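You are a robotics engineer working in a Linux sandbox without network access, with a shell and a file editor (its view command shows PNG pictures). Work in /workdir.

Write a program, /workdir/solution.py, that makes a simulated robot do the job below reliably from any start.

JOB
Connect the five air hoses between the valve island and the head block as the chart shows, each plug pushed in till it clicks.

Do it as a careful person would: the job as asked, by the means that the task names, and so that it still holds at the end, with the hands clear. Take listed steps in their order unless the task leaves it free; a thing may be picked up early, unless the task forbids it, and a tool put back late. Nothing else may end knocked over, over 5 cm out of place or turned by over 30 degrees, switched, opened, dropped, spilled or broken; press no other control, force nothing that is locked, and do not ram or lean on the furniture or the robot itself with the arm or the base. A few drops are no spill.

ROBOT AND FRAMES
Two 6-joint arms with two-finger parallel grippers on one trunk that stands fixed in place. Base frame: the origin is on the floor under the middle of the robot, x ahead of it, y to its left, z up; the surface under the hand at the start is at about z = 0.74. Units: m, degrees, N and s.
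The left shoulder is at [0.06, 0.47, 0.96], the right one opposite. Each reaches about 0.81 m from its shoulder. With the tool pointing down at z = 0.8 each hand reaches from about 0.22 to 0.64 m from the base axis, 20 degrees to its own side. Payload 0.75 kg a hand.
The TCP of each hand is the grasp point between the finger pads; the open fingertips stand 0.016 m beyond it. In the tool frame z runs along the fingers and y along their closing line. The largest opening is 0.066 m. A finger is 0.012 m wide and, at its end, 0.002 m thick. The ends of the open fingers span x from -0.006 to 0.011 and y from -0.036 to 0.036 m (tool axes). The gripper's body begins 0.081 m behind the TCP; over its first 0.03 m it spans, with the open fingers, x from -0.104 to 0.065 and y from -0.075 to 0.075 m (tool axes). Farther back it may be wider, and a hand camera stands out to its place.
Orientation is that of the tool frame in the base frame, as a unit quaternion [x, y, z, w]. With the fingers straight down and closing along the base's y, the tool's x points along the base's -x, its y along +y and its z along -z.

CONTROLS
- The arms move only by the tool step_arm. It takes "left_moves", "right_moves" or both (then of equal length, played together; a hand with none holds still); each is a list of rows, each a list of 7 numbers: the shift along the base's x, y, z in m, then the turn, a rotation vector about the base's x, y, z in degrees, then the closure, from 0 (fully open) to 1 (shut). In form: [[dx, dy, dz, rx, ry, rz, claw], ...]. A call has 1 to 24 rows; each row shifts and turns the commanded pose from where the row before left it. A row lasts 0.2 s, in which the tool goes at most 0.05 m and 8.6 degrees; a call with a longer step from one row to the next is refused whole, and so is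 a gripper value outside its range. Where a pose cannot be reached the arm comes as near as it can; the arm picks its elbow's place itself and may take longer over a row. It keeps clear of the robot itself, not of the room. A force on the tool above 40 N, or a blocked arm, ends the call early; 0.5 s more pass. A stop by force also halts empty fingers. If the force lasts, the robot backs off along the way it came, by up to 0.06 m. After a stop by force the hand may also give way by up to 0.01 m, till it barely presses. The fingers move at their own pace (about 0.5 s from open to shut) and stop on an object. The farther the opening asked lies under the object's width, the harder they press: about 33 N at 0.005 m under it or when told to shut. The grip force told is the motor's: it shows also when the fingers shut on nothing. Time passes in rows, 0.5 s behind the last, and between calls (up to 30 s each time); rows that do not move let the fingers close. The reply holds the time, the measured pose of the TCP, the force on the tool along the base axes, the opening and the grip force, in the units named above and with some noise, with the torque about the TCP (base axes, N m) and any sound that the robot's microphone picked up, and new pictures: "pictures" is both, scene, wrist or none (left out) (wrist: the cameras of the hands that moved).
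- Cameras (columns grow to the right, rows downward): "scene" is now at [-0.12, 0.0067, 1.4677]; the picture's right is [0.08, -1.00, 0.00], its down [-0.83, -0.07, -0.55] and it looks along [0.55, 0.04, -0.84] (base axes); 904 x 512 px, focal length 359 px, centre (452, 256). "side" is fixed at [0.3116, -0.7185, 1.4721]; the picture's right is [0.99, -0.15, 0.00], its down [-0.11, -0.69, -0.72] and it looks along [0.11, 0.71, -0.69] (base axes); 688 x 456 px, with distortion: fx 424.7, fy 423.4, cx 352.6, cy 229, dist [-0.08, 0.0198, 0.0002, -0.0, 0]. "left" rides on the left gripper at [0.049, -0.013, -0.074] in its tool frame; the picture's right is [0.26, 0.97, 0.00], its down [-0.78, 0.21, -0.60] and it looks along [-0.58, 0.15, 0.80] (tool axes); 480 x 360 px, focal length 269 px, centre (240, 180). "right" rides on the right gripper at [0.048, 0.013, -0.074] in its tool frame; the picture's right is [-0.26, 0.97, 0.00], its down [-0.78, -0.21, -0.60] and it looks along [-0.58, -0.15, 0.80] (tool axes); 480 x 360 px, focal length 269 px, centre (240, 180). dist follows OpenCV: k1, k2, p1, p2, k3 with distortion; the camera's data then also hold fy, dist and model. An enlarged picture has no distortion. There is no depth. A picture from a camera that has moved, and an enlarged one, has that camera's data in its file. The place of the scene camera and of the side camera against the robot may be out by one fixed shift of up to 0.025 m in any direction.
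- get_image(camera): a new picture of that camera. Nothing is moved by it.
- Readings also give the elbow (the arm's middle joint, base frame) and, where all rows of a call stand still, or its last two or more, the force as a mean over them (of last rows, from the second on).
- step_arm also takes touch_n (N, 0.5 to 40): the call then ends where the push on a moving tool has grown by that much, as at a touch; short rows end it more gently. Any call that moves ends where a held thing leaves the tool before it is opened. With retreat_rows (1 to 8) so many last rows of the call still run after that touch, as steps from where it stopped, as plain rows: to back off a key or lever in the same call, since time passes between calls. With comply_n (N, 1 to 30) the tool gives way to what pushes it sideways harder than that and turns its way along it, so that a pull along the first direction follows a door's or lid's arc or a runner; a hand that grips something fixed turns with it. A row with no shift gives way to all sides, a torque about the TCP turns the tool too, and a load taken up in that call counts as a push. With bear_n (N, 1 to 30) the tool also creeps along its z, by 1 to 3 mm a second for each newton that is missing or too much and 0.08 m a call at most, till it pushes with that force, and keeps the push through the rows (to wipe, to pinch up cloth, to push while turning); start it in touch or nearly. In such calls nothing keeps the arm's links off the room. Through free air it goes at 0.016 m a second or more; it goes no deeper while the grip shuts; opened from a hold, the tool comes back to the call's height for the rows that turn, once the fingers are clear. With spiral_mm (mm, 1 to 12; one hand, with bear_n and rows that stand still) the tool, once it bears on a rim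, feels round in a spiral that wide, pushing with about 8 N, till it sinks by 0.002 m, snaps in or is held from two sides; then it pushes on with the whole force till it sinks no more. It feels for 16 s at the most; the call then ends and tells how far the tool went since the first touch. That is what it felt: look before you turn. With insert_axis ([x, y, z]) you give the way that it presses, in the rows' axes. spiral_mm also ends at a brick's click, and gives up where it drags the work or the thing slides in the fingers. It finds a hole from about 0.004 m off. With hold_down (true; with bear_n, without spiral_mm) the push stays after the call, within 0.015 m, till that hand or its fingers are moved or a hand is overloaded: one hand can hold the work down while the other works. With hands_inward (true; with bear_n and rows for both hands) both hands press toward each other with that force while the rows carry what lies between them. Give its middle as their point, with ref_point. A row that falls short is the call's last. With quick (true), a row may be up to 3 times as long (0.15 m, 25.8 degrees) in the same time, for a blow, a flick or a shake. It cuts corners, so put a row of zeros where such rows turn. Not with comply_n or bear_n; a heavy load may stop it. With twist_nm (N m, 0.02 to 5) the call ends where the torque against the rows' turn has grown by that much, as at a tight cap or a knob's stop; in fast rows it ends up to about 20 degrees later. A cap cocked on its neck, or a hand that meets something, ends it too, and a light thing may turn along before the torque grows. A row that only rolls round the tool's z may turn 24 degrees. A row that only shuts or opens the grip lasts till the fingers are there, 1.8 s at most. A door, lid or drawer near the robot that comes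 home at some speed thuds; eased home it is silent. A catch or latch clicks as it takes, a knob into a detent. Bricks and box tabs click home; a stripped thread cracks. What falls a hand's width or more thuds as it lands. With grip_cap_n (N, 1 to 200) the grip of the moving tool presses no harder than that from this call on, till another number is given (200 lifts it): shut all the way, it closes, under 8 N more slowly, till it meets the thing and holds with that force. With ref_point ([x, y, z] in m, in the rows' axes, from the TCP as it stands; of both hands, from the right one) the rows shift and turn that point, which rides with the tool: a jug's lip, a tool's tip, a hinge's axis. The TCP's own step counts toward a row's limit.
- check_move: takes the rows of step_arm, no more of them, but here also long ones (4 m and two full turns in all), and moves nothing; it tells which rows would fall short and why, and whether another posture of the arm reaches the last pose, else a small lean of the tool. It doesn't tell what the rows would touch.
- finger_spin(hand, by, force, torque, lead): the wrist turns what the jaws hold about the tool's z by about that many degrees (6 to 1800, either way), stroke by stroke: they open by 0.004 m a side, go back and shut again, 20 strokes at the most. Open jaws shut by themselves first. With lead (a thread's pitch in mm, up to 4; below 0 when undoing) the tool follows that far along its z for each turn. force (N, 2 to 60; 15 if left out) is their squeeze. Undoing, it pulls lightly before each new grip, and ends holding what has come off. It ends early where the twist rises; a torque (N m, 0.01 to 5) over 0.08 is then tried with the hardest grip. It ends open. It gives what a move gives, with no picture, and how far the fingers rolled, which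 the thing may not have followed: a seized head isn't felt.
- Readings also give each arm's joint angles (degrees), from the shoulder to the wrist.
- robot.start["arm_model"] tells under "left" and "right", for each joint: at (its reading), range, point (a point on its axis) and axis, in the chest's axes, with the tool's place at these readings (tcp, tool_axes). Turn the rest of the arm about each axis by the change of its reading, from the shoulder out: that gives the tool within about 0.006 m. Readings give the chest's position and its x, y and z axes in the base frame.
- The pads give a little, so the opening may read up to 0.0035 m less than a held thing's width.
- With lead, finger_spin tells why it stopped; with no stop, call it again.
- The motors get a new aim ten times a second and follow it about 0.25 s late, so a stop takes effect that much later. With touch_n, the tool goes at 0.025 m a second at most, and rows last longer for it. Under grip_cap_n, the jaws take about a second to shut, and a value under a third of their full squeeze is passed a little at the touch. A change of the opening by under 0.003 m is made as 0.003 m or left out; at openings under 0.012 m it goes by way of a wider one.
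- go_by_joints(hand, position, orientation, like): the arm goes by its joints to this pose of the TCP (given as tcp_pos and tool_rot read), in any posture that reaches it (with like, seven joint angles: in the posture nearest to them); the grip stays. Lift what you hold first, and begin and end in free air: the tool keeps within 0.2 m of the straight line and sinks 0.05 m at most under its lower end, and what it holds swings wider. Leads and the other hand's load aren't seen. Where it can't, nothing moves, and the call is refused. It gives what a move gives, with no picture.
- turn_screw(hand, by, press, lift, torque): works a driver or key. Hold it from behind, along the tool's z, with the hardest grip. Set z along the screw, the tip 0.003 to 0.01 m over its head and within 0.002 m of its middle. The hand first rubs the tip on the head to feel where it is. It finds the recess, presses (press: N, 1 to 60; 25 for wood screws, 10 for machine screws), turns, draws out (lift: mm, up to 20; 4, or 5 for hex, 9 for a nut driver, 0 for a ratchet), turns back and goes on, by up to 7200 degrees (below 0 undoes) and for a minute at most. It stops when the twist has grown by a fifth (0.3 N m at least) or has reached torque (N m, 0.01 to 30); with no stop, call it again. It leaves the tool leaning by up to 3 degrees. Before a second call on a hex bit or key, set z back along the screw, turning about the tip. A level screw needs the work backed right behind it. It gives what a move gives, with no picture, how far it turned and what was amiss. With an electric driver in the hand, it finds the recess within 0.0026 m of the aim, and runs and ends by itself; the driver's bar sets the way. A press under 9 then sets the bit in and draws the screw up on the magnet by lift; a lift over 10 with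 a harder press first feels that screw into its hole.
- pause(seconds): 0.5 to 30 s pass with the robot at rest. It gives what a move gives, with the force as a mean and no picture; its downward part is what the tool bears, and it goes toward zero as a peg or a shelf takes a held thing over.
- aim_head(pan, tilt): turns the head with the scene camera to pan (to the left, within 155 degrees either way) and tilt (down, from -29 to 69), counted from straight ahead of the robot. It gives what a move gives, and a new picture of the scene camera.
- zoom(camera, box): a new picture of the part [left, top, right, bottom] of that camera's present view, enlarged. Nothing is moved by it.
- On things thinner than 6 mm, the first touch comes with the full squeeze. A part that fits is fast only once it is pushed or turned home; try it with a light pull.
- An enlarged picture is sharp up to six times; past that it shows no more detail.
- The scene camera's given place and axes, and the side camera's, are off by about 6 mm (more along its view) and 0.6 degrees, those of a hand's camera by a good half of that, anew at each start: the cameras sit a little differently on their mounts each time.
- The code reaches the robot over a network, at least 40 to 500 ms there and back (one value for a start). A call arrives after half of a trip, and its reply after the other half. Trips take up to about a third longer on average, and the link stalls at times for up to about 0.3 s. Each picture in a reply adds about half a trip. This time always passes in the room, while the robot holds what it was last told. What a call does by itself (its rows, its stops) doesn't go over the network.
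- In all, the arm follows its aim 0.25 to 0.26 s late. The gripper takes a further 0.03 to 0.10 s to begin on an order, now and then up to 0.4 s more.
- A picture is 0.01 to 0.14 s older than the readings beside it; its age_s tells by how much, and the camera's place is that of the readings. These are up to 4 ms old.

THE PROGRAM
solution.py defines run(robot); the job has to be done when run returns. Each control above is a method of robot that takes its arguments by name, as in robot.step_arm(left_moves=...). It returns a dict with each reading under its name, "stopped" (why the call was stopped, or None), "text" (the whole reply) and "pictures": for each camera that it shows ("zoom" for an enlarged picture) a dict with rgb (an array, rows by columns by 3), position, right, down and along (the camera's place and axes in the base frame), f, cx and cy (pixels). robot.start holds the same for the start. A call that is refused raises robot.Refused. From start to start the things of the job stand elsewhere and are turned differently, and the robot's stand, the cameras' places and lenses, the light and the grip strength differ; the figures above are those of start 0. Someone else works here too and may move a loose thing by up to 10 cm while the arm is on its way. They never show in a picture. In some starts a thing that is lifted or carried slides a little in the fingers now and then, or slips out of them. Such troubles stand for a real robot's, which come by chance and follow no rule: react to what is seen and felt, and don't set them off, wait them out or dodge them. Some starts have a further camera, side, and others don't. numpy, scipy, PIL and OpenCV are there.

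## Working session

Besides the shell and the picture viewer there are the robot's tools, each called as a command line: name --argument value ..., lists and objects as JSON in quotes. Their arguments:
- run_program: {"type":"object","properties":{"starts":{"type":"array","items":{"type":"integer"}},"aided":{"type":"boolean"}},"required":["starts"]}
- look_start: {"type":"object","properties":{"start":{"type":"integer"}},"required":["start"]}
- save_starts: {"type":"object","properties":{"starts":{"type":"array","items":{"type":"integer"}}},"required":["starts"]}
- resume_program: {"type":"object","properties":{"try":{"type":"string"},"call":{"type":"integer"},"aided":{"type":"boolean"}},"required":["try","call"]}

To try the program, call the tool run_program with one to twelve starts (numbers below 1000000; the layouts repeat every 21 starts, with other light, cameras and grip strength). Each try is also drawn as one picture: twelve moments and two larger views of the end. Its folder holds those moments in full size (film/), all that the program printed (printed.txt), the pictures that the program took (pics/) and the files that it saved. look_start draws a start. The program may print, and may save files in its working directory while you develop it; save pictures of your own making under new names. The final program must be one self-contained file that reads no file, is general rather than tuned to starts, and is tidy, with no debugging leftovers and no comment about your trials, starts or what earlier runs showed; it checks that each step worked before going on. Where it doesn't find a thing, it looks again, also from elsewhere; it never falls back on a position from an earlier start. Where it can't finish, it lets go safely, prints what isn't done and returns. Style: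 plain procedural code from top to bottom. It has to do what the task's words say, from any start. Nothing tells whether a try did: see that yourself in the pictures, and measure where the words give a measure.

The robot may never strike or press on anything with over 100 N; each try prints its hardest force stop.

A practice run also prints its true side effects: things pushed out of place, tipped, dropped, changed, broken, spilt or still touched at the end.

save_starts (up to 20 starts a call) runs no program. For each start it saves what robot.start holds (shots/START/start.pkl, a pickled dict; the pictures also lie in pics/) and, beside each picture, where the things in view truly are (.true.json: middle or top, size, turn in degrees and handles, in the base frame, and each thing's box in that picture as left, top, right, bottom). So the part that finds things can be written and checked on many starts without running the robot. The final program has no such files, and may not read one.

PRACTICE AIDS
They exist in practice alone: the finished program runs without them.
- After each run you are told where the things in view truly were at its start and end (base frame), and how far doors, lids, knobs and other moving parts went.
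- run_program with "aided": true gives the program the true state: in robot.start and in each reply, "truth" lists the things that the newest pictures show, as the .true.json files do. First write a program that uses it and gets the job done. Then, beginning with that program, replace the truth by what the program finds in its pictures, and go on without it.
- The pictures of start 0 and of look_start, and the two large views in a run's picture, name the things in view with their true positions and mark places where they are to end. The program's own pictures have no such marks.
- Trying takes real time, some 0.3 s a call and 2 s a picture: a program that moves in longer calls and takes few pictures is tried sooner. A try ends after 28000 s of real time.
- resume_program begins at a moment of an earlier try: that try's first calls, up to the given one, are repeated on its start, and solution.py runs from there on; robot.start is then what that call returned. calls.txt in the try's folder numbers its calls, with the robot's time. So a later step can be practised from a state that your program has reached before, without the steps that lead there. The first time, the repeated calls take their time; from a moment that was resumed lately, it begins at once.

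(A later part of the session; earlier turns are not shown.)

```bash
cd /workdir; cat src/d_chart.py src/e_fit.py src/f_arm.py
```

```text
# ---------------------------------------------------------------- reading the chart

def find_bar(mask):
    """The left and right end of the largest straight, slender bar in a mask, or None."""
    solid = cv2.morphologyEx((mask > 0.5).astype(np.uint8), cv2.MORPH_OPEN, np.ones((6, 6)))
    outlines = cv2.findContours(solid, cv2.RETR_EXTERNAL, cv2.CHAIN_APPROX_NONE)[0]
    for outline in sorted(outlines, key=cv2.contourArea, reverse=True):
        box = cv2.minAreaRect(outline)
        thickness, length = sorted(box[1])
        if length > max(100, 12 * thickness) and cv2.contourArea(outline) > 0.7 * thickness * length:
            points = cv2.boxPoints(box)
            return points[np.argsort(points[:, 0])].reshape(2, 2, 2).mean(axis=1) + 0.5
    return None


def lettering(image, light_on_dark):
    """The writing in a patch, cut to its bounds and brought to one size, for comparison."""
    grey = image.mean(axis=-1) * (1 if light_on_dark else -1)
    ground, peak = np.percentile(grey, (30, 95))
    ink = np.clip((grey - ground) / max(peak - ground, 1e-3), 0, 1).astype(np.float32)
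    strokes = cv2.morphologyEx((ink > 0.5).astype(np.uint8), cv2.MORPH_OPEN, np.ones((3, 3)))
    count, parts, stats, _ = cv2.connectedComponentsWithStats(strokes)
    rim = np.unique(np.r_[parts[0], parts[-1]])
    keep = [i for i in range(1, count) if i not in rim and stats[i, cv2.CC_STAT_HEIGHT] > 0.15 * len(ink)]
    if not keep:
        return np.zeros(64 * 24)
    left, top, width, height = cv2.boundingRect(np.isin(parts, keep).astype(np.uint8))
    shape = cv2.resize(ink[top:top + height, left:left + width], (64, 24), interpolation=cv2.INTER_AREA)
    shape = cv2.GaussianBlur(shape, (0, 0), 1.2).ravel()
    return unit(shape - shape.mean())


def port_labels(pic, ports, light_on_dark):
    along = unit(ports[-1] - ports[0])
    patches = [plane_view(pic, port + 0.0235 * Z, along, -Z, (0.021, 0.0135), 0.00025)[0] for port in ports]
    return np.array([lettering(patch, light_on_dark) for patch in patches])


def read_chart(pic, labels):
    """For each hose colour, the port of each block whose label the chart shows; None if it is unclear."""
    image = pic["rgb"].astype(np.float32)
    balanced = cv2.GaussianBlur(image, (0, 0), 1) / white_of(image)
    bars = [find_bar(paint(balanced, colour)) for colour in TINTS]
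    if any(bar is None for bar in bars):
        return None
    heights = np.mean(bars, axis=1)[:, 1]
    gaps = np.diff(np.sort(heights))
    lines = np.r_[0, np.cumsum(np.round(gaps / max(gaps.min(), 1)))][np.argsort(np.argsort(heights))].tolist()
    grid = np.float32([(end, line) for line in lines for end in (0, 1)])
    warp = cv2.findHomography(grid, np.reshape(bars, (-1, 2)))[0]
    if warp is None or max(lines) > 4:
        return None

    def patch(source, start, end, line, half_height):
        places = np.meshgrid(np.arange(start, end, 0.004), line + np.arange(-half_height, half_height, 0.016))
        return sample(source, cv2.perspectiveTransform(np.stack(places, axis=-1), warp))

    free = [line for line in range(int(max(lines)) - 4, 5) if line not in lines]
    lines.append(min(free, key=lambda line: patch(balanced, 0.05, 0.95, line, 0.05).mean()))
    plan = {colour: {} for colour in COLOURS}
    for block, span in (("valve", (-0.25, -0.03)), ("head", (1.01, 1.6))):
        written = np.array([lettering(patch(image, *span, line - 0.1, 0.46), block == "valve") for line in lines])
        likeness = written @ labels[block].T
        rows, ports = linear_sum_assignment(-likeness)
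        if np.sort(likeness[rows, ports])[1] < 0.5:
            return None
        for colour, port in zip(COLOURS, ports):
            plan[colour][block] = int(port)
    return plan


# ---------------------------------------------------------------- measuring with edge models

def edge_strength(pic, image, edges, gap):
    ends = project(pic, edges).astype(np.float32)
    run = ends[..., 1, :] - ends[..., 0, :]
    across = (unit(run)[..., ::-1] * np.float32([gap, -gap]))[..., None, :]
    line = ends[..., :1, :] + np.float32([0.125, 0.375, 0.625, 0.875])[:, None] * run[..., None, :]
    step = (sample(image, line + across) - sample(image, line - across)).mean(axis=-2)
    return np.log1p(np.linalg.norm(step, axis=-1) / 0.15)


def outline_score(pic, outline, place, frame):
    """How clear a model's edges are in a picture."""
    image = cv2.GaussianBlur(np.log(pic["rgb"].astype(np.float32) + 15), (0, 0), 0.72)
    edges, weights = outline((pic["position"] - place) @ frame)
    return float(edge_strength(pic, image, place + edges[None] @ frame.T, 1.2)[0] @ weights / weights.sum())


def fit_outline(pic, outline, place, frame, shifts, turns, first_gap):
    """Move a model till its edges lie on the picture's: its place, its frame and how clear the edges are.

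    The rows of shifts and turns tell how far it may be off; first_gap tells that across the view.
    """
    random = np.random.default_rng(0)
    image = np.log(pic["rgb"].astype(np.float32) + 15)
    spread = block_diag(shifts, turns)
    mean, cover = np.zeros(len(spread)), np.eye(len(spread))
    count = 1200
    for gap in np.geomspace(max(2.0, first_gap * pic["f"] / distance(pic["position"], place)), 1.2, 6):
        soft = cv2.GaussianBlur(image, (0, 0), 0.6 * gap)
        for _ in range(3):
            step = mean @ spread
            edges, weights = outline((pic["position"] - place - step[:3]) @ turn(step[3:]) @ frame)
            trials = random.multivariate_normal(mean, cover, count)
            steps = trials @ spread
            points = edges.reshape(-1, 3) @ (turn(steps[:, 3:]) @ frame).transpose(0, 2, 1) + steps[:, None, :3]
            strength = edge_strength(pic, soft, place + points.reshape(count, -1, 2, 3), gap)
            best = trials[np.argsort(0.05 * (trials ** 2).sum(axis=1) - strength @ weights)[:40]]
            cover = 0.75 * (best - mean).T @ (best - mean) / len(best) + 0.25 * cover
            mean, count = best.mean(axis=0), 300
    step = mean @ spread
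    place, frame = place + step[:3], turn(step[3:]) @ frame
    return place, frame, outline_score(pic, outline, place, frame)


def view_shifts(pic, place, across, deep):
    """Shifts of a thing across the line of sight and along it."""
    return frame_along(sight(pic, place), pic["right"]).T * np.array([[deep], [across], [across]])


def round_x(along, radius, angle):
    along, radius, angle = np.broadcast_arrays(along, radius, angle)
    return np.stack([along, radius * np.cos(angle), radius * np.sin(angle)], axis=-1)


def edge_model(*groups):
    """Edges and their weights, from groups of starts, ends and weights."""
    edges = np.concatenate([np.stack([start, end], axis=1) for start, end, _ in groups])
    weights = np.concatenate([np.broadcast_to(weight, len(start)) for start, _, weight in groups])
    return edges[weights > 0], weights[weights > 0]


def plug_outline(eye):
    """The edges of a plug that show from eye: the eight-sided body, the ferrule behind it and the stem."""
    start = np.radians(22.5 + 45 * np.arange(8))
    end = start + np.pi / 4
    view = np.arctan2(eye[2], eye[1])
    facing = np.cos(start + np.pi / 8 - view)
    seen = facing * np.hypot(eye[1], eye[2]) > PLUG_REST
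    ridge = 1.0 * (seen | np.roll(seen, 1))
    from_behind = eye[0] < 0
    flanks = view + np.array([-1.5, 1.5])
    arc = view + np.radians([-80, -40, 0, 40])
    rear, middle, front = (round_x(x, PLUG_RADIUS, start) for x in (BODY_REAR + 0.0006, -0.002, BODY_FRONT))
    return edge_model(
        (rear, middle, ridge),
        (middle, front, ridge),
        (front, round_x(BODY_FRONT, PLUG_RADIUS, end), 1.5 * seen),
        (rear, round_x(BODY_REAR + 0.0006, PLUG_RADIUS, end), 1.0 * (seen | from_behind & (facing > -0.6))),
        (round_x(BODY_REAR, 0.0051, flanks), round_x(-0.022, 0.0042, flanks), 0.7),
        (round_x(BODY_REAR, 0.0052, arc), round_x(BODY_REAR, 0.0052, arc + np.radians(40)), 0.7 * from_behind),
        (round_x(0.017, 0.003, flanks), round_x(0.020, 0.003, flanks), 0.5))


def finger_outline(_eye):
    """The edges of the wide open fingers, in the tool's frame."""
    steps = np.arange(4)[:, None]
    rear = np.array([0.0085, 0.036, 0.016]) + steps * np.array([0.00195, 0.0024, -0.008])
    front = np.array([-0.001, 0.033, 0.016]) + steps * np.array([-0.0022, 0.0004, -0.008])
    tip = np.linspace([0.0085, 0.033, 0.016], front[0], 3)
    lines = [line * [1, side, 1] for line in (rear, front, tip) for side in (1, -1)]
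    return edge_model(*((line[:-1], line[1:], 1.0) for line in lines))


def find_ring(pic, colour, place, frame, reach):
    """The middle of the port ring within reach of place, on the plane of the face, and how clear it is."""
    image, points, in_view = plane_view(pic, place, -frame[:, 1], -frame[:, 2], (reach + 0.013, reach + 0.013))
    response = cv2.GaussianBlur(ring_response(image, colour), (0, 0), 0.7)
    response *= in_view & (np.linalg.norm(points - place, axis=-1) < reach)
    spot = np.unravel_index(response.argmax(), response.shape)
    return points[spot], float(response[spot])


def ring_sights(pic, chroma, place, frame, window):
    """The lines of sight to points on a ring's outer and inner edge, each looked for within a window, and their radii."""
    angles = np.radians(np.arange(0, 360, 9))
    offsets = np.linspace(-window, window, 31)
    sights, radii = [], []
    for radius, sign in zip(RING_RADII, (-1, 1)):
        points = place + round_x(0.0, radius + offsets, angles[:, None]) @ frame.T
        rise = sign * np.gradient(sample(chroma, project(pic, points)), axis=1)
        peaks = rise.max(axis=1)
        near_peak = abs(np.arange(len(offsets)) - rise.argmax(axis=1)[:, None]) <= 6
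        weights = np.maximum(rise - 0.5 * peaks[:, None], 0) * near_peak + 1e-9
        clear = peaks > max(0.5 * np.percentile(peaks, 80), 0)
        edge = np.average(points, axis=1, weights=np.broadcast_to(weights[..., None], points.shape))
        sights.append(sight(pic, edge[clear]))
        radii += [radius] * int(clear.sum())
    return np.vstack(sights), np.array(radii)


def fit_rings(pic, colour, place, frame, offsets, doubt):
    """Fit rings at these offsets along a face: the face's place and frame, and the share of their edges that fit.

    doubt is the angle by which the frame may be off.
    """
    tint = np.float32(TINTS[colour]) - np.float32(np.mean(TINTS[colour]))
    chroma = cv2.GaussianBlur(pic["rgb"].astype(np.float32) @ tint, (0, 0), 1.0)
    step = np.zeros(7)
    for window, noise in ((0.0025, 0.0004), (0.0013, 0.00015), (0.0009, 0.00008)):
        turned = turn(step[3:6]) @ frame
        finds = [ring_sights(pic, chroma, place + step[:3] + offset * turned[:, 1], turned, window) for offset in offsets]
        sights, radii = (np.concatenate(part) for part in zip(*finds))
        middles = np.repeat(offsets, [len(find[1]) for find in finds])

        def misses(step):
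            axes = turn(step[3:6]) @ frame
            eye, rays = (pic["position"] - place - step[:3]) @ axes, sights @ axes
            hits = eye - rays * (eye[0] / rays[:, :1])
            miss = np.hypot(hits[:, 1] - middles, hits[:, 2]) - radii - step[6] * np.sign(radii - np.mean(RING_RADII))
            return np.arcsinh(2 * np.tanh(miss / noise / 2))

        def costs(step):
            return np.r_[misses(step), step[:3] / 0.005, step[3:6] / doubt, step[6] / 0.0002]

        step = least_squares(costs, step, x_scale=[0.001] * 3 + [0.01] * 3 + [0.0001]).x
    DEBUG("rings", pic=pic, start=(place, frame), step=step, offsets=offsets, doubt=doubt, colour=colour)
    return place + step[:3], turn(step[3:6]) @ frame, float((abs(misses(step)) < 1.2).sum() / (80 * len(offsets)))


# ---------------------------------------------------------------- the arms

def make_arm(start, side):
    """An arm's kinematics and state. Its command is kept as joint angles, the aim."""
    model = start["arm_model"][side]
    chest, axes = np.array(start["chest position"]), np.array(start["chest axes"])
    arm = {
        "side": side,
        "sign": 1 if side == "left" else -1,
        "at": np.radians(model["at"])[JOINTS],
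        "limits": np.radians(model["range"])[JOINTS],
        "points": chest + np.array(model["point"])[JOINTS] @ axes,
        "axes": unit(np.array(model["axis"])[JOINTS] @ axes),
        "tcp": chest + np.array(model["tcp"]) @ axes,
        "tool": Rotation.from_matrix((np.array(model["tool_axes"]) @ axes).T).as_matrix(),
        "sag": np.zeros(6),
        "slack": np.zeros(6),
        "opening": WIDE_OPEN,
        "table": TABLE,
        "clicked": False,
    }
    arm["limits"][[2, 4], 0] = STRAIGHTEST_ELBOW, STRAIGHTEST_WRIST
    read_arm(arm, start)
    arm["aim"] = arm["q"]
    pic = start["pictures"][side]
    arm["camera"] = {**pic, "position": (pic["position"] - arm["p"]) @ arm["R"],
                     **{axis: pic[axis] @ arm["R"] for axis in CAMERA_AXES}}
    return arm


def forward(arm, q):
    """The TCP's place and rotation at these joint angles, and the Jacobian."""
    rotation, shift, axes, points = np.eye(3), np.zeros(3), [], []
    for axis, point, joint in zip(arm["axes"], arm["points"], turn(arm["axes"] * (q - arm["at"])[:, None])):
        axes.append(rotation @ axis)
        points.append(rotation @ point + shift)
        rotation = rotation @ joint
        shift = points[-1] - rotation @ point
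    p = rotation @ arm["tcp"] + shift
    return p, rotation @ arm["tool"], np.hstack([np.cross(axes, p - np.array(points)), axes]).T


def inverse(arm, p, R, q):
    """The joint angles that come nearest to a pose, in the posture of q."""
    for _ in range(30):
        at, rotation, jacobian = forward(arm, q)
        miss = np.r_[p - at, turn_vector(R @ rotation.T)]
        step = np.linalg.solve(jacobian.T @ jacobian + 1e-6 * np.eye(6), jacobian.T @ miss)
        q = np.clip(q + step / max(1.0, abs(step).max() / 0.3), *arm["limits"].T)
        if abs(step).max() < 1e-5:
            break
    return q


def joint_reserve(arm, p, R):
    """By what angle the joints stay off their limits at a pose; the elbow needs more than the others."""
    q = inverse(arm, p, R, arm["at"])
    at, rotation, _ = forward(arm, q)
    if distance(at, p) > 0.001 or distance(rotation, R) > 0.01:
        return -1.0
    return (np.minimum(q - arm["limits"][:, 0], arm["limits"][:, 1] - q) / (1, 1, 3, 1, 1, 1)).min()


def within_reach(arm, p, R):
    return joint_reserve(arm, p, R) > 6 * DEGREE


def read_arm(arm, reply):
    side = arm["side"]
    arm["p"] = np.array(reply[side + "_tcp_pos"])
    arm["R"] = Rotation.from_quat(reply[side + "_tool_rot"]).as_matrix()
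    arm["q"] = inverse(arm, arm["p"], arm["R"], np.radians(reply[side + "_joint angles"])[JOINTS])
    arm["clicked"] |= any(sound in reply.get("text", "") for sound in ("snap", "click"))
    arm["width"] = reply[side + "_gripper_width"]


def drive(robot, arm, aims):
    """Lead the arm's command through these joint angles; False if it was stopped."""
    claw = 1 - arm["opening"] / WIDE_OPEN
    poses = [forward(arm, aim) for aim in (arm["aim"], *aims)]
    rows = []
    for before, after in zip(poses, poses[1:]):
        step = np.r_[after[0] - before[0], np.degrees(turn_vector(after[1] @ before[1].T))]
        parts = int(max(np.linalg.norm(step[:3]) / 0.049, np.linalg.norm(step[3:]) / 8.4)) + 1
        rows += [[*(step / parts).tolist(), claw]] * parts
    rows.append([0.0] * 6 + [claw])
    for first in range(0, len(rows), 24):
        reply = robot.step_arm(**{arm["side"] + "_moves": rows[first:first + 24]}, pictures="none")
        read_arm(arm, reply)
        if reply["stopped"]:
            DEBUG("say", "STOP", reply["stopped"][:150], arm["p"])
            arm["aim"], arm["slack"] = arm["q"], np.zeros(6)
            return False
    arm["aim"] = aims[-1]
    return True


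def move(robot, arm, p, R, pace=0.035, free=True):
    """Take the TCP straight to a pose, allowing for the joints' sag and friction; False if it didn't get there.

    By how much it misses the pose tells the sag, unless the hand is not free.
    """
    if joint_reserve(arm, p, R) < 0:
        DEBUG("say", "FAR", arm["side"], p, np.degrees(bearing(-R[:, 0])))
        return False
    first = arm["aim"] - arm["sag"] - arm["slack"]
    last = inverse(arm, p, R, arm["at"])
    first_p, first_R, _ = forward(arm, first)
    swing = np.linalg.norm(turn_vector(R @ first_R.T))
    count = int(max(distance(p, first_p) / pace, swing / (6.5 * DEGREE), abs(last - first).max() / (12 * DEGREE))) + 1
    q, aims = first, []
    for share in np.r_[np.arange(1, count), count - 0.3, count] / count:
        between = first + share * (last - first)
        step = inverse(arm, first_p + share * (p - first_p), forward(arm, between)[1], between) - q
        q = q + step
        arm["slack"] = arm["slack"] + ramp(abs(step), 0, 0.04 * DEGREE) * (np.sign(step) * PLAY - arm["slack"])
        aims.append(np.clip(q + arm["sag"] + arm["slack"], *arm["limits"].T))
    if not drive(robot, arm, aims):
        return False
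    DEBUG("move", side=arm["side"], p=p, R=R, got=(arm["p"], arm["R"]), shift=p - first_p, miss=arm["q"] - q, sag=arm["sag"], free=free)
    if free:
        gains = np.repeat((1.0, 1.0) if distance(p, first_p) > 0.03 else (0.6, 0.3), 3)
        jacobian = forward(arm, q)[2]
        change = np.linalg.lstsq(jacobian, gains * (jacobian @ (q - arm["q"])), rcond=0.01)[0]
        arm["sag"] = np.clip(arm["sag"] + change, -MOST_SAG, MOST_SAG)
    return True


def set_grip(robot, arm, opening):
    arm["opening"] = opening
    drive(robot, arm, [arm["aim"]])


def holds_plug(arm):
    return arm["opening"] == 0 and arm["width"] > PLUG_WIDTHS[0]


def travel(robot, arm, p, R, height=TABLE + 0.13):
    """Go to a pose by way of a height that clears the blocks and the hoses."""
    rise = height - arm["p"][2]
    if rise > 0.01 and not move(robot, arm, arm["p"] + rise * Z, arm["R"]):
        return False
    if height - p[2] > 0.01 and not move(robot, arm, np.r_[p[:2], height], R):
        return False
    return move(robot, arm, p, R)


def park(robot, arm):
    """Take the hand out of the scene camera's view of the work."""
    rest = np.array([0.33, 0.47 * arm["sign"], 1.0])
    for _ in range(3):
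        if distance(arm["p"], rest) < 0.05 or travel(robot, arm, rest, hand_rotation()):
            return


def calibrate_camera(robot, arm):
    """Correct the hand camera's place by where it sees the open fingers."""
    set_grip(robot, arm, WIDE_OPEN)
    pic = {**arm["camera"], "rgb": robot.get_image(camera=arm["side"])["pictures"][arm["side"]]["rgb"]}
    error, _, score = fit_outline(pic, finger_outline, np.zeros(3), np.eye(3), 0.004 * np.eye(3), np.zeros((1, 3)), 0.003)
    DEBUG("say", "mount", arm["side"], error * 1000, score)
    arm["camera"]["position"] = arm["camera"]["position"] - error


def hand_look(robot, arm, points=None):
    """A picture of the hand camera, enlarged about these points if any are given."""
    camera = arm["camera"]
    pose = {"position": arm["p"] + arm["R"] @ camera["position"], **{axis: arm["R"] @ camera[axis] for axis in CAMERA_AXES}}
    if points is None:
        pic = robot.get_image(camera=arm["side"])["pictures"][arm["side"]]
    else:
        pic = robot.zoom(camera=arm["side"], box=box_round({**camera, **pose}, points))["pictures"]["zoom"]
    return {**pic, **pose}
```

```bash
cd /workdir; cat src/g_site.py
```

```text
# ---------------------------------------------------------------- surveying the work

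def scene_look(robot, site, low, high):
    """An enlarged scene picture of this part of the room."""
    pic = robot.zoom(camera="scene", box=box_round(site["view"], corners(low, high)))["pictures"]["zoom"]
    return {**pic, "position": pic["position"] + site["scene_shift"]}


def survey_scene(robot, site):
    """Find both rows of ports and read the chart; the chart's plan, or None."""
    for pan, tilt in ((0, 50), (0, 42), (8, 46), (-8, 46)):
        site["view"] = robot.aim_head(pan=pan, tilt=tilt)["pictures"]["scene"]
        pic = scene_look(robot, site, (0.48, -0.34, TABLE), (0.62, 0.34, TABLE + 0.08))
        middle = np.array([0.55, 0.0, TABLE + PORT_HEIGHT])
        rows = {block: find_port_row(pic, colour, middle, X, (0.36, 0.08)) for block, colour in RING_COLOURS.items()}
        if min(score for _, score in rows.values()) < FAINTEST_RING:
            continue
        site["rows"] = {block: row for block, (row, _) in rows.items()}
        labels = {block: port_labels(pic, row, block == "valve") for block, row in site["rows"].items()}
        middle = np.mean(list(site["rows"].values()), axis=(0, 1))
        plan = read_chart(scene_look(robot, site, middle + (0.08, -0.29, -0.04), middle + (0.21, 0.29, 0.27)), labels)
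        if plan:
            site["view"] = robot.aim_head(pan=0, tilt=55)["pictures"]["scene"]
            return plan
    return None


def row_in_space(pic, row):
    """The middle and the frame of a row of ports, from the lines of sight to them and their pitch."""
    rays = sight(pic, row)
    across = np.eye(3) - rays[:, :, None] * rays[:, None, :]
    system = np.concatenate([across, np.arange(2, -3, -1)[:, None, None] * across], axis=2).reshape(-1, 6)
    middle, step = np.linalg.svd(system)[2][-1].reshape(2, 3)
    scale = PORT_PITCH / np.linalg.norm(step) * np.sign(middle @ rays[2])
    return pic["position"] + scale * middle, frame_along(np.cross(scale * step, Z), scale * step)


def find_face(robot, arm, colour, middle, frame):
    """Where the middle of a row of ports is for this arm, and how the face's frame appears by its readings."""
    for back, tilt in ((0.10, 30), (0.10, 24), (0.08, 30), (0.13, 30)):
        travel(robot, arm, middle + frame @ (-back, 0, 0.125), frame @ hand_rotation(-0.15 * arm["sign"], tilt * DEGREE))
        pic = hand_look(robot, arm, middle + corners((0, -0.14, -0.06), (0, 0.14, 0.06)))
        row, clear = find_port_row(pic, colour, middle, -Z, (0.16, 0.08))
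        if clear < FAINTEST_RING:
            continue
        place, seen, share = fit_rings(pic, colour, *row_in_space(pic, row), PORT_PITCH * np.arange(-2, 3), 5 * DEGREE)
        DEBUG("say", "face", arm["side"], round(clear, 2), round(share, 2), place, np.degrees(turn_vector(frame @ seen.T)))
        if share > 0.3:
            return arm["p"] + frame @ seen.T @ (place - arm["p"]), seen
    return None


def as_seen(arm, port):
    """Where the hand camera, by the arm's readings, will see a port."""
    return arm["p"] + port["seen"] @ port["frame"].T @ (port["place"] - arm["p"])


def measure_port(arm, pic, port, reach, doubt):
    """Correct a port's place and seen frame by its ring in a hand picture; False if the ring isn't clear."""
    expected = as_seen(arm, port)
    ring, clear = find_ring(pic, port["colour"], expected, port["seen"], reach)
    ring, seen, share = fit_rings(pic, port["colour"], ring, port["seen"], [0.0], doubt)
    DEBUG("say", " ring", round(clear, 2), round(share, 2), (ring - expected) * 1000, np.degrees(turn_vector(port["frame"] @ seen.T)))
    if share < 0.5:
        return False
    port["seen"] = seen
    port["place"] = arm["p"] + port["frame"] @ seen.T @ (ring - arm["p"])
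    return True


def port_roll(arm, place, frame):
    """The turn about a port's axis, toward the arm's shoulder, that brings the port well within reach."""
    for angle in (0, 8, 16, 23):
        roll = turn(-arm["sign"] * angle * DEGREE * X)
        if joint_reserve(arm, place, frame @ roll @ hand_rotation(tilt=GRASP_TILT)) > 8 * DEGREE:
            break
    return roll


def survey_block(robot, arm, site, block):
    """Measure each port of a block from the pose in which the hand will bring its plug.

    A port's frame is its true one; seen is that frame as it appears by the arm's readings, which are askew.
    """
    row = site["rows"][block]
    frame = frame_along(np.cross(row[0] - row[-1], Z), Y)
    face = find_face(robot, arm, RING_COLOURS[block], row.mean(axis=0), frame)
    if face is None:
        return None
    place, seen = face[0] + 2 * PORT_PITCH * frame[:, 1], face[1]
    ports = []
    for _ in range(5):
        roll = port_roll(arm, place, frame)
        port = {"place": place, "frame": frame @ roll, "seen": seen @ roll, "colour": RING_COLOURS[block],
                "clicked": False, "connected": False, "tries": 0}
        for back in (0.06, 0.052, 0.07):
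            move(robot, arm, place + port["frame"] @ (-back, 0, 0.015), port["seen"] @ hand_rotation(tilt=GRASP_TILT))
            pic = hand_look(robot, arm, as_seen(arm, port) + corners((0, -0.028, -0.028), (0, 0.028, 0.028)))
            if measure_port(arm, pic, port, 0.019, 3 * DEGREE):
                break
        else:
            return None
        ports.append(port)
        place, seen = port["place"] - PORT_PITCH * frame[:, 1], port["seen"] @ roll.T
    middle = np.mean([port["place"] for port in ports], axis=0)
    arm["table"] = middle[2] - PORT_HEIGHT
    box = np.array([[0.0, -FACE_HALF_WIDTH, -0.1], [0.1, FACE_HALF_WIDTH, BLOCK_TOPS[block]]])
    return {"ports": ports, "middle": middle, "frame": frame, "box": box, "margin": 0.004}


def seated_plugs(site):
    box = np.array([[-0.04, -0.009, -0.009], [0.0, 0.009, 0.009]])
    return [{"middle": port["place"], "frame": port["frame"], "box": box, "margin": 0.003}
            for block in site["blocks"].values() for port in block["ports"] if port["connected"]]


def solids(site):
    """What the hands have to keep off."""
    return [*site["blocks"].values(), BASE_PLATE, *seated_plugs(site)]


def free_blocks(site, colour):
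    return [block for block, port in site["hoses"][colour].items() if not port["connected"]]


def open_ends(site):
    return [(colour, block) for colour in COLOURS for block in free_blocks(site, colour)]


def anchors(site, colour):
    return [port["place"] for port in site["hoses"][colour].values() if port["connected"]]


# ---------------------------------------------------------------- finding the loose ends

def look_at_table(robot, site):
    """Map the hoses, and check that each plug which has clicked still hides its port's ring."""
    pic = scene_look(robot, site, (0.19, -0.48, TABLE), (0.58, 0.45, TABLE))
    for block in site["blocks"].values():
        rings = [find_ring(pic, port["colour"], port["place"], block["frame"], 0.01)[1] for port in block["ports"]]
        bare = block.setdefault("bare_ring", np.median(rings))
        for port, ring in zip(block["ports"], rings):
            port["connected"] = port["clicked"] and ring < 0.65 * bare
    site["plan"] = hose_map(pic, TABLE_MIDDLE, TABLE_HALF_SIZE, solids(site))


def fingertips(arm):
    inner = arm["width"] / 2 - 0.001
    boxes = [np.sort([[-0.009, side * inner, -0.01], [0.010, side * (inner + 0.012), 0.017]], axis=0) for side in (1, -1)]
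    return [{"middle": arm["p"], "frame": arm["R"], "box": box} for box in boxes]


def hand_map(robot, arm, site, middle, reach):
    """A picture of the hand camera, and the plan of the table round middle that it gives."""
    pic = hand_look(robot, arm)
    return pic, hose_map(pic, middle, (reach + 0.05, reach + 0.05), seated_plugs(site) + fingertips(arm))


def failures_at(site, plug):
    """How often this find could not be taken where it lies."""
    return sum(other["colour"] == plug["colour"] and distance(other["centre"], plug["centre"]) < 0.025
               for other in site["failures"])


def sort_out(site, colour, finds):
    """Of some finds, the one or two that can be the loose ends of this hose, each with the block that it goes to."""
    free = free_blocks(site, colour)
    plugs = [plug for plug in finds if plug["colour"] == colour and failures_at(site, plug) < 2
             and all(distance(plug["centre"], anchor) < HOSE_REACH for anchor in anchors(site, colour))]
    sets = [[plug] for plug in plugs]
    if len(free) == 2:
        sets += [pair for pair in itertools.combinations(plugs, 2)
                 if 0.04 < distance(pair[0]["centre"], pair[1]["centre"]) < HOSE_REACH + 0.03]
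    best = max(sets, key=lambda ends: sum(plug["score"] - FAINTEST_PLUG for plug in ends), default=[])
    if len(best) == 1:
        free = [min(free, key=lambda block: distance(site["blocks"][block]["middle"], best[0]["centre"]))]
    return [{**plug, "block": block} for plug, block in zip(sorted(best, key=lambda plug: -plug["centre"][1]), free)]


def loose_ends(site, finds):
    return [end for colour in COLOURS for end in sort_out(site, colour, finds)]


def search_by_hand(robot, site, block, finds, stations):
    """Add what this block's hand sees from some stations (x, y, tilt) to the finds, as long as it misses an end."""
    arm = site["arms"][block]
    for x, y, tilt in stations:
        seen = [(end["colour"], end["block"]) for end in loose_ends(site, finds) if end["score"] > 0.6]
        missing = [colour for colour in COLOURS if block in free_blocks(site, colour) and (colour, block) not in seen]
        if not missing:
            break
        middle = np.array([x, y * arm["sign"], arm["table"] + PLUG_REST])
        if travel(robot, arm, middle + 0.16 * Z, hand_rotation(tilt=tilt * DEGREE)):
            plan = hand_map(robot, arm, site, middle, 0.13)[1]
            finds += [plug for colour in missing for plug in find_plugs(plan, colour)
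                      if min(clearance(plug["centre"][None], solid) for solid in solids(site)) > -0.02]
    park(robot, arm)


def find_ends(robot, site):
    """The loose ends. The hands look for missing ones, first by the base plate, whose edge hides a strip of the table."""
    finds = [plug for colour in COLOURS if free_blocks(site, colour) for plug in find_plugs(site["plan"], colour)]
    for stations in (((0.28, 0.24, -22), (0.28, 0.38, -22), (0.28, 0.08, -22)), ((0.42, 0.33, -10), (0.42, 0.12, -10))):
        for block in site["arms"]:
            search_by_hand(robot, site, block, finds, stations)
        if loose_ends(site, finds):
            break
    return loose_ends(site, finds)
```

```bash
cd /workdir; cat src/h_pick.py
```

```text
# ---------------------------------------------------------------- picking a plug up

def gripper_hull():
    """Points on the outside of the gripper, in the tool's frame."""
    body = [(x, y, z) for z, front, rear, half in GRIPPER_LEVELS for x in (front, rear) for y in np.linspace(-half, half, 5)]
    camera = corners((0.05, -0.025, -0.09), (0.07, 0.025, -0.062))
    return np.vstack([body, camera, corners((-0.104, -0.03, -0.11), (-0.07, 0.03, -0.081))])


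def grasp_pose(plug, grasp, back=0.0):
    """The TCP's pose for a grasp (twist, tilt, lean) with the fingertips just on the table, or so far back from it."""
    relative = hand_rotation(*grasp)
    tips = corners((-0.0048, -0.0095, 0), (0.0048, 0.0095, 0))
    beyond = (PLUG_REST + (tips @ relative[2]).min()) / -relative[2, 2]
    pinch = np.array([FINGER_MIDDLE, 0.0, 0.016 - beyond + back])
    R = plug["frame"] @ relative
    return plug["centre"] - 0.001 * plug["frame"][:, 0] - R @ pinch, R


def grasp_room(site, plug, grasp):
    """How much room the gripper has to spare at a grasp."""
    p, R = grasp_pose(plug, grasp)
    hull = p + gripper_hull() @ R.T
    return min(clearance(hull, solid) for solid in solids(site))


def grasp_in_reach(arm, plug, grasp):
    return all(within_reach(arm, *grasp_pose(plug, grasp, back)) for back in (0.0, 0.1))


def fit_for_port(grasp):
    twist, tilt, lean = grasp
    return abs(twist) < np.pi / 2 and tilt == GRASP_TILT and abs(lean) < 13 * DEGREE


def choose_grasp(arm, site, plug):
    """The plainest grasp that the arm can reach and that has room, or None."""
    twists = np.radians([0, 10, -10, 20, -20, 180, 168, -168])
    leans = np.radians([0, 6, -6, 12, -12, 18, -18, 24, -24, 32, -32])
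    options = []
    for grasp in itertools.product(twists, (GRASP_TILT, 10 * DEGREE, 0.0), leans):
        twist, tilt, lean = grasp
        cost = abs(np.sin(twist)) / 0.15 + abs(lean) / 0.15 + 2 * (np.cos(twist) < 0)
        cost += 0 if fit_for_port(grasp) else 4 + 2 * tilt
        room = grasp_room(site, plug, grasp)
        if room > -0.005:
            options.append((cost - 1000 * min(room, 0), grasp))
    return next((grasp for _, grasp in sorted(options) if grasp_in_reach(arm, plug, grasp)), None)


def fit_lying_plug(pic, plug, across, deep):
    """A lying plug as its outline shows it, or None. Its roll is taken as small, since closing fingers turn it."""
    turns = plug["frame"].T * np.array([[3], [3], [5]]) * DEGREE
    shifts = view_shifts(pic, plug["centre"], across, deep)
    fits = [fit_outline(pic, plug_outline, plug["centre"], turn(yaw * DEGREE * Z) @ plug["frame"], shifts, turns, across)
            for yaw in (0, 10, -10)]
    centre, frame, score = max(fits, key=lambda fit: fit[2])
    DEBUG("plug", pic=pic, centre=centre, frame=frame)
    DEBUG("say", " lying", round(score, 2), centre, (centre - plug["centre"]) * 1000, np.degrees(turn_vector(frame @ level_frame(bearing(frame[:, 0])).T)))
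    side = np.r_[frame[:2, 1], np.clip(frame[2, 1], -0.09, 0.09)]
    return {**plug, "centre": centre, "frame": frame_along(frame[:, 0], side)} if score > FAINTEST_OUTLINE else None


def spot_plug(robot, arm, site, plug, reach):
    """The plug that the hand camera sees nearest to where it is expected; None if it is missing or under a hose."""
    pic, plan = hand_map(robot, arm, site, plug["centre"], reach)
    finds = [find for find in find_plugs(plan, plug["colour"]) if distance(find["centre"], plug["centre"]) < reach]
    for find in sorted(finds, key=lambda find: 3 * distance(find["centre"], plug["centre"]) - find["score"])[:2]:
        fitted = fit_lying_plug(pic, find, 0.002, 0.008)
        if fitted:
            DEBUG("say", " cover", round(clutter_at(plan, find, 3), 2))
            return fitted if clutter_at(plan, find, 3) < 0.1 else None
    return None


def close_in(robot, arm, site, plug):
    """Bring the open fingers down round a plug, looking again on the way; the plug and the grasp, or None."""
    set_grip(robot, arm, PLUG_OPEN)
    for _ in range(4):
        grasp = choose_grasp(arm, site, plug)
        DEBUG("say", "grasp", arm["side"], plug["colour"], plug["centre"], round(np.degrees(bearing(plug["frame"][:, 0]))), grasp and np.degrees(grasp), grasp and grasp_room(site, plug, grasp))
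        if grasp is None or not travel(robot, arm, *grasp_pose(plug, grasp, 0.10)):
            return None
        expected, plug = plug, spot_plug(robot, arm, site, plug, 0.13)
        if plug is None:
            return None
        if distance(plug["centre"], expected["centre"]) > 0.035 or plug["frame"][:, 0] @ expected["frame"][:, 0] < 0.95:
            continue
        move(robot, arm, *grasp_pose(plug, grasp, 0.045))
        plug = spot_plug(robot, arm, site, plug, 0.02)
        if plug is None:
            return None
        room = min(grasp_room(site, expected, grasp), 0)
        if grasp_room(site, plug, grasp) < room - 0.005 and choose_grasp(arm, site, plug) != grasp:
            continue
        move(robot, arm, *grasp_pose(plug, grasp, 0.018), pace=0.01)
        pic = hand_look(robot, arm, plug["centre"] + corners([-0.02] * 3, [0.02] * 3))
        plug = fit_lying_plug(pic, plug, 0.0025, 0.003)
        if plug is None or not move(robot, arm, *grasp_pose(plug, grasp, 0.007), pace=0.005):
            return None
        move(robot, arm, *grasp_pose(plug, grasp, -0.0005), pace=0.004, free=False)
        return plug, grasp
    return None


def pick_up(robot, arm, site, end):
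    """Take a plug and lift it; how it lies in the tool's frame and whether the grasp suits its port, or None."""
    found = close_in(robot, arm, site, end)
    if found is None:
        return None
    plug, grasp = found
    set_grip(robot, arm, 0.0)
    DEBUG("say", " closed", arm["width"])
    if arm["width"] > PLUG_WIDTHS[1]:
        # A hose that lies beside the plug is caught as well: grip above it.
        set_grip(robot, arm, PLUG_OPEN)
        move(robot, arm, arm["p"] + 0.0045 * Z, arm["R"], pace=0.003, free=False)
        set_grip(robot, arm, 0.0)
        DEBUG("say", " closed", arm["width"])
    if not PLUG_WIDTHS[0] < arm["width"] < PLUG_WIDTHS[1]:
        set_grip(robot, arm, PLUG_OPEN)
        return None
    axis = hand_rotation(0, *grasp[1:])[0] * np.sign(np.cos(grasp[0]))
    held = {"centre": (plug["centre"] - arm["p"]) @ arm["R"] * (1, 0, 1), "frame": frame_along(axis, Y)}
    move(robot, arm, arm["p"] + 0.05 * Z, arm["R"], pace=0.015)
    return held, fit_for_port(grasp)


def held_corners(arm, held):
    box = corners((-0.024, -0.012, -0.011), (0.024, 0.012, 0.011))
    return arm["p"] + (held["centre"] + box @ held["frame"].T) @ arm["R"].T


def held_tilt(held):
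    return np.arcsin(held["frame"][2, 0])


def fit_held_plug(arm, pic, held, loyalty):
    """How the plug lies in the tool's frame now, or None. It counts as moved where a fit is clearer by this factor."""
    R = arm["R"]
    place, frame = arm["p"] + R @ held["centre"], R @ held["frame"]
    shifts, turns = R.T * np.array([[0.002], [0.0005], [0.002]]), R.T * np.array([[1.5], [5], [1.5]]) * DEGREE
    fits = [(place, frame, loyalty * outline_score(pic, plug_outline, place, frame))]
    fits += [fit_outline(pic, plug_outline, place, turn(tilt * DEGREE * R[:, 1]) @ frame, shifts, turns, first_gap)
             for tilt, first_gap in ((0, 0.0005), (0, 0.002), (-7, 0.0015), (7, 0.0015))]
    place, frame, score = max(fits, key=lambda fit: fit[2])
    held = {"centre": (place - arm["p"]) @ R, "frame": frame_along(frame[:, 0] @ R, Y)}
    DEBUG("plug", pic=pic, centre=place, frame=frame)
    DEBUG("say", " held", round(score, 2), held["centre"] * 1000, np.degrees([held_tilt(held), held["frame"][1, 0]]), arm["width"], np.array([fit[2] for fit in fits]))
    return held if score > FAINTEST_OUTLINE else None


def well_held(arm, held):
    """Whether the plug alone is between the fingers, deep enough and at an angle fit for its port."""
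    along = (FINGER_MIDDLE - held["centre"][0]) / held["frame"][0, 0]
    depth = held["centre"][2] + along * held["frame"][2, 0]
    return (PLUG_WIDTHS[0] < arm["width"] < PLUG_WIDTHS[1] and 16 * DEGREE < held_tilt(held) < 36 * DEGREE
            and -0.009 < along < 0.003 and depth < 0.0148)


# ---------------------------------------------------------------- bringing a plug into the open

def free_spots(site, arm, colour, away, radius, tether):
    """Places for what the hand holds, the best first.

    They are clear of other hoses, about radius from away, and within tether of the hose's seated end.
    """
    points = site["plan"]["points"][::12, ::12].reshape(-1, 3)
    clutter = cv2.GaussianBlur(other_hoses(site["plan"], colour), (0, 0), 12)[::12, ::12].ravel()

    def spans(place):
        return np.linalg.norm(points[:, :2] - place[:2], axis=1)

    cost = 4 * clutter + abs(spans(away) - radius) + 0.3 * spans(arm["p"])
    valve, head = (site["blocks"][block]["middle"] for block in RING_COLOURS)
    allowed = (points[:, 0] > 0.27) & (points[:, 0] < min(valve[0], head[0]) - 0.085)
    allowed &= (points[:, 1] < valve[1] + 0.16) & (points[:, 1] > head[1] - 0.22)
    for anchor in anchors(site, colour):
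        allowed &= spans(anchor) < max(tether, distance(anchor[:2], arm["p"][:2]))
    return points[allowed][np.argsort(cost[allowed])] * (1, 1, 0) + arm["table"] * Z


def put_down(robot, arm, poses, height):
    """Lower the hand to the first of these poses that it can reach, and let go."""
    for p, R in poses:
        if within_reach(arm, p, R):
            DEBUG("say", " lay down", p, np.degrees(bearing(-R[:, 0])))
            if travel(robot, arm, p + 0.03 * Z, R, height):
                move(robot, arm, p, R, pace=0.008, free=False)
            break
    set_grip(robot, arm, PLUG_OPEN)


def lay_down(robot, arm, site, end, held):
    """Lay the plug in the hand level on a free spot where its own arm can take it well."""
    taker = site["arms"][end["block"]]
    flipped = held["frame"][0, 0] > 0
    tilt = np.clip(held_tilt(held) * (-1 if flipped else 1), 0, 35 * DEGREE)
    rest = max(0.019, (hand_rotation(0, tilt) @ -held["centre"])[2] + PLUG_RADIUS + 0.002)
    spots = free_spots(site, arm, end["colour"], arm["p"], 0.0, HOSE_LENGTH - 0.04) if holds_plug(arm) else []
    poses = ((spot + rest * Z, hand_rotation(yaw + flipped * np.pi, tilt))
             for spot in spots for yaw in taker["sign"] * np.radians([65, 35])
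             if grasp_in_reach(taker, {"centre": spot + 0.01 * heading(yaw), "frame": level_frame(yaw)}, (0, GRASP_TILT, 0)))
    put_down(robot, arm, poses, TABLE + 0.13)


def choose_hold(site, colour, place):
    """An arm, a place on the hose near this one and a grasp by which the hose can be taken, or None."""
    holds = [hold for hold in find_holds(site["plan"], colour) if distance(hold["centre"], place) < 0.2
             and all(distance(hold["centre"], anchor) > 0.18 for anchor in anchors(site, colour))]
    options = [(distance(hold["centre"], place) + 0.15 * abs(lean) + site["random"].uniform(0, 0.02), hold, (twist, 0.0, lean))
               for hold in holds for twist in (0.0, np.pi) for lean in np.radians([0, 10, -10, 20, -20])]
    for _, hold, grasp in sorted(options, key=lambda option: option[0]):
        for arm in sorted(site["arms"].values(), key=lambda arm: -arm["sign"] * hold["centre"][1]):
            if grasp_room(site, hold, grasp) > 0.003 and grasp_in_reach(arm, hold, grasp):
                return arm, hold, grasp
    return None


def drag_hose(robot, site, colour, place):
    """Pull a plug that is near this place but can't be taken or seen into the open, by its hose."""
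    choice = choose_hold(site, colour, place)
    DEBUG("say", "DRAG", colour, place, choice and (choice[0]["side"], choice[1]["centre"]))
    if choice is None:
        return
    arm, hold, grasp = choice
    set_grip(robot, arm, PLUG_OPEN)
    holds = []
    if travel(robot, arm, *grasp_pose(hold, grasp, 0.05)):
        plan = hand_map(robot, arm, site, hold["centre"], 0.03)[1]
        holds = [other["centre"] for other in find_holds(plan, colour) if distance(other["centre"], hold["centre"]) < 0.03
                 and abs(other["frame"][:, 0] @ hold["frame"][:, 0]) > 0.8]
    if holds:
        centre = min(holds, key=lambda centre: distance(centre, hold["centre"]))
        hold = {**hold, "centre": np.r_[centre[:2], arm["table"] + PLUG_REST]}
        move(robot, arm, *grasp_pose(hold, grasp, 0.012), pace=0.01)
        move(robot, arm, *grasp_pose(hold, grasp, -0.006), pace=0.004, free=False)
        set_grip(robot, arm, 0.0)
        DEBUG("say", " closed", arm["width"])
        radius = distance(hold["centre"], place) + 0.08
        spots = free_spots(site, arm, colour, place, radius, HOSE_LENGTH / 2) if arm["width"] > 0.001 else []
        put_down(robot, arm, ((spot + 0.022 * Z, arm["R"]) for spot in spots), TABLE + 0.075)
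    park(robot, arm)
```

```bash
cd /workdir; cat src/i_insert.py src/j_run.py; cat build.py
```

```text
# ---------------------------------------------------------------- pushing a plug home

def tip_offset(port, held):
    """From the TCP to the plug's tip, when the plug is square to its port."""
    return port["frame"] @ (held["centre"] @ held["frame"] + PLUG_TIP * X)


def port_pose(port, held, gap, offset=np.zeros(3)):
    """The TCP's pose with the plug square to its port and its tip so far before it."""
    return port["place"] + port["frame"] @ (offset - gap * X) - tip_offset(port, held), port["seen"] @ held["frame"].T


def tip_in_port(arm, port, held):
    """The place of the plug's tip in its port's frame."""
    tip = arm["R"] @ (held["centre"] + PLUG_TIP * held["frame"][:, 0])
    return (arm["p"] + tip - as_seen(arm, port)) @ port["seen"]


def measure_at_port(robot, arm, port, held):
    """Measure the held plug and its port's ring in one picture; how the plug is held, or None."""
    ring = as_seen(arm, port) + corners((0, -0.014, -0.014), (0, 0.014, 0.014))
    pic = hand_look(robot, arm, np.vstack([held_corners(arm, held), ring]))
    measure_port(arm, pic, port, 0.008, 0.3 * DEGREE)
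    return fit_held_plug(arm, pic, held, 1.12)


def line_up(robot, arm, port, held):
    """Bring the plug square and close before its port; how it is held, or None if that is no longer fit."""
    for _ in range(4):
        for gap, pace in ((0.052, 0.015), (0.028, 0.005), (0.016, 0.005)):
            move(robot, arm, *port_pose(port, held, gap), pace=pace)
            held = measure_at_port(robot, arm, port, held) if holds_plug(arm) else None
            if held is None or not well_held(arm, held):
                return None
        askew = np.linalg.norm(turn_vector(port_pose(port, held, 0)[1] @ arm["R"].T))
        DEBUG("say", " lined", tip_in_port(arm, port, held) * 1000, np.degrees(askew))
        if np.linalg.norm(tip_in_port(arm, port, held)[1:]) < 0.003 and askew < 3 * DEGREE:
            return held
    return None


def press(robot, arm, port, held, offset, lead, force):
    """Push the plug along its port's axis with about this force, through the joints' springiness; False if stopped."""
    depth = tip_in_port(arm, port, held)[0] + 0.001 * np.sign(force)
    q = inverse(arm, *port_pose(port, held, -depth, offset), arm["q"])
    for slant in np.arange(0, 0.8, 0.05):
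        push = force * unit(port["frame"][:, 0] - slant * arm["sign"] * Y) * np.hypot(1, slant)
        torques = forward(arm, q)[2].T @ np.r_[push, np.cross(tip_offset(port, held), push)]
        aim = np.clip(q + lead + torques / STIFFNESS, *arm["limits"].T)
        if distance(forward(arm, aim)[0], arm["p"]) < LONGEST_LEAD:
            break
    through = drive(robot, arm, [(arm["aim"] + aim) / 2, aim])
    DEBUG("press", force, tip_in_port(arm, port, held) * 1000, arm)
    return through


def push_home(robot, arm, port, held, offset):
    """Lead the lined-up plug into its port and push harder and harder until it clicks; how deep its tip went."""
    for gap in (0.011, 0.007, 0.004, 0.0015, -0.001, -0.004):
        move(robot, arm, *port_pose(port, held, gap, offset), pace=0.003, free=gap > 0.001)
        DEBUG("say", " step", tip_in_port(arm, port, held) * 1000)
    lead, arm["clicked"] = arm["sag"] + arm["slack"], False
    for force in (2, 4, 7, 10, 13, 16, 19, 22, 25, 28):
        through = press(robot, arm, port, held, offset, lead, force)
        depth = tip_in_port(arm, port, held)[0]
        if arm["clicked"] or not through or not holds_plug(arm) or force >= 7 and depth < 0.003:
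            break
    press(robot, arm, port, held, offset, arm["sag"], 0)
    return depth


def plug_in(robot, arm, port, held):
    """Carry the lifted plug to its port, push it home and let go; False if it has to be taken afresh."""
    held = fit_held_plug(arm, hand_look(robot, arm, held_corners(arm, held)), held, 1.0) if holds_plug(arm) else None
    if held is None or not well_held(arm, held) or not travel(robot, arm, *port_pose(port, held, 0.065)):
        return False
    for offset in 0.0012 * np.array([0 * Z, 0 * Z, Z, -Z, Y, -Y]):
        lined_up = line_up(robot, arm, port, held)
        if lined_up is None:
            break
        held = lined_up
        depth = push_home(robot, arm, port, held, offset)
        if arm["clicked"]:
            set_grip(robot, arm, PLUG_OPEN)
            move(robot, arm, arm["p"] - 0.04 * arm["R"][:, 2], arm["R"], pace=0.012)
            return True
        move(robot, arm, *port_pose(port, held, 0.015, offset), pace=0.005, free=False)
        if depth > 0.009:
            break
    move(robot, arm, *port_pose(port, held, 0.05), pace=0.015)
    return False


# ---------------------------------------------------------------- the job

def covering(site, colour, block, plug):
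    """From 0 to 1, how surely this end's hose will lie over a plug once it is connected."""
    ports = site["hoses"][colour]
    place, outward = ports[block]["place"], -site["blocks"][block]["frame"][:, 0]
    across = np.mean([port["place"] for port in ports.values()], axis=0) - place
    depth = np.sqrt(max(2 * (HOSE_LENGTH / np.pi) ** 2 - across @ across, 0.005))
    angles = np.linspace(0, np.pi / 2, 25)[:, None]
    bow = place + (1 - np.cos(angles)) * across + (0.024 + depth * np.sin(angles)) * outward
    return ramp(np.linalg.norm((bow - plug["centre"])[:, :2], axis=1).min(), 0.055, 0.025)


def end_cost(site, end, ends):
    """How bad it is to connect this end next. No hose shall come to lie over a loose plug or push it out of sight."""
    port = site["hoses"][end["colour"]][end["block"]]
    threats = [covering(site, colour, block, end) for colour, block in open_ends(site) if colour != end["colour"]]
    cost = port["tries"] + 0.5 * len(free_blocks(site, end["colour"])) + 0.3 * (end["block"] == "head")
    cost -= 3 * max(threats, default=0) + 4 * ramp(end["centre"][0], 0.28, 0.24) + 2 * ramp(end["centre"][0], 0.45, 0.49)
    cost += 3 * ramp(clutter_at(site["plan"], end, 16), 0, 0.1) + 5 * ramp(end["score"], 0.7, FAINTEST_PLUG)
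    for other in ends:
        if other["colour"] != end["colour"]:
            cost += 10 * covering(site, end["colour"], end["block"], other)
        elif other is not end:
            cost += 2 * ramp(distance(port["place"], other["centre"]), 0.42, 0.6)
    return cost


def connect_end(robot, site, end):
    """Pick a plug up and plug it in. One that isn't held as its port needs it is laid down in the open instead."""
    own, port = site["arms"][end["block"]], site["hoses"][end["colour"]][end["block"]]
    arm = next((arm for arm in (own, *site["arms"].values()) if choose_grasp(arm, site, end)), own)
    port["tries"] += 1
    lifted = pick_up(robot, arm, site, end)
    if lifted is None:
        site["failures"].append(end)
    else:
        held, fit = lifted
        port["clicked"] = fit and arm is own and plug_in(robot, arm, port, held)
        if not port["clicked"]:
            lay_down(robot, arm, site, end, held)
    DEBUG("done" if lifted and port["clicked"] else "say", end["colour"], end["block"], port["tries"])
    park(robot, arm)


def stir_up(robot, site):
    """Pull at the far part of a hose whose loose end is nowhere to be seen."""
    colour, block = site["random"].choice(open_ends(site))
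    start = next(port["place"] for other, port in site["hoses"][colour].items() if other != block)
    places = [hold["centre"] for hold in find_holds(site["plan"], colour)]
    if places:
        drag_hose(robot, site, colour, max(places, key=lambda place: distance(place, start) * site["random"].uniform(0.7, 1)))
    site["failures"] = []


def connect_hoses(robot, site):
    look_at_table(robot, site)
    for _ in range(MOST_ROUNDS):
        if not open_ends(site):
            return
        ends = find_ends(robot, site)
        DEBUG("say", "ends", *["%s/%s %.3f,%.3f s%.2f c%.1f |" % (end["colour"], end["block"][0], *end["centre"][:2], end["score"], end_cost(site, end, ends)) for end in ends])
        end = min(ends, key=lambda end: end_cost(site, end, ends), default=None)
        if end is None:
            stir_up(robot, site)
        elif failures_at(site, end):
            drag_hose(robot, site, end["colour"], end["centre"])
            site["failures"].append(end)
        else:
            connect_end(robot, site, end)
        look_at_table(robot, site)


def survey(robot, site):
    """Read the chart and measure all ports; False if that fails."""
    chart = survey_scene(robot, site)
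    DEBUG("say", chart)
    if chart is None:
        return False
    for block, arm in site["arms"].items():
        site["blocks"][block] = survey_block(robot, arm, site, block) or survey_block(robot, arm, site, block)
        park(robot, arm)
        if site["blocks"][block] is None:
            return False
    shifts = [site["blocks"][block]["middle"] - row.mean(axis=0) for block, row in site["rows"].items()]
    site["scene_shift"] = np.mean(shifts, axis=0) * (1, 1, 0)
    site["hoses"] = {colour: {block: site["blocks"][block]["ports"][index] for block, index in ports.items()}
                     for colour, ports in chart.items()}
    DEBUG("site", site=site)
    return True


def run(robot):
    arms = {"valve": make_arm(robot.start, "left"), "head": make_arm(robot.start, "right")}
    site = {"arms": arms, "blocks": {}, "scene_shift": np.zeros(3), "failures": [], "random": np.random.default_rng(0)}
    for arm in arms.values():
        calibrate_camera(robot, arm)
        park(robot, arm)
    if not survey(robot, site):
        print("Not done: the chart or the ports could not be made out, so no hose is connected.")
        return
    try:
        connect_hoses(robot, site)
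    except robot.Refused as refusal:
        print(f"The robot refused a call: {refusal}")
        for arm in arms.values():
            set_grip(robot, arm, PLUG_OPEN)
            park(robot, arm)
    undone = [f"the {colour} hose at the {block} block" for colour, block in open_ends(site)]
    print("Not connected: " + ", ".join(undone) + "." if undone else "All five hoses are connected.")
import sys,glob,re
src=''.join(open(f).read() for f in sorted(glob.glob('/workdir/src/*.py')))
if sys.argv[1]=='final':
    out=''.join(l for l in src.splitlines(True) if not l.strip().startswith('DEBUG('))
else:
    opt=dict(MAX_ENDS=99,MAX_T=1800,LOUD=0);opt.update(a.split('=') for a in sys.argv[2:])
    out=src+open('/workdir/devtail.py').read()+''.join(f'{k} = {v}\n' for k,v in opt.items())
open('/workdir/solution.py','w').write(out)
compile(out,'solution.py','exec')
```

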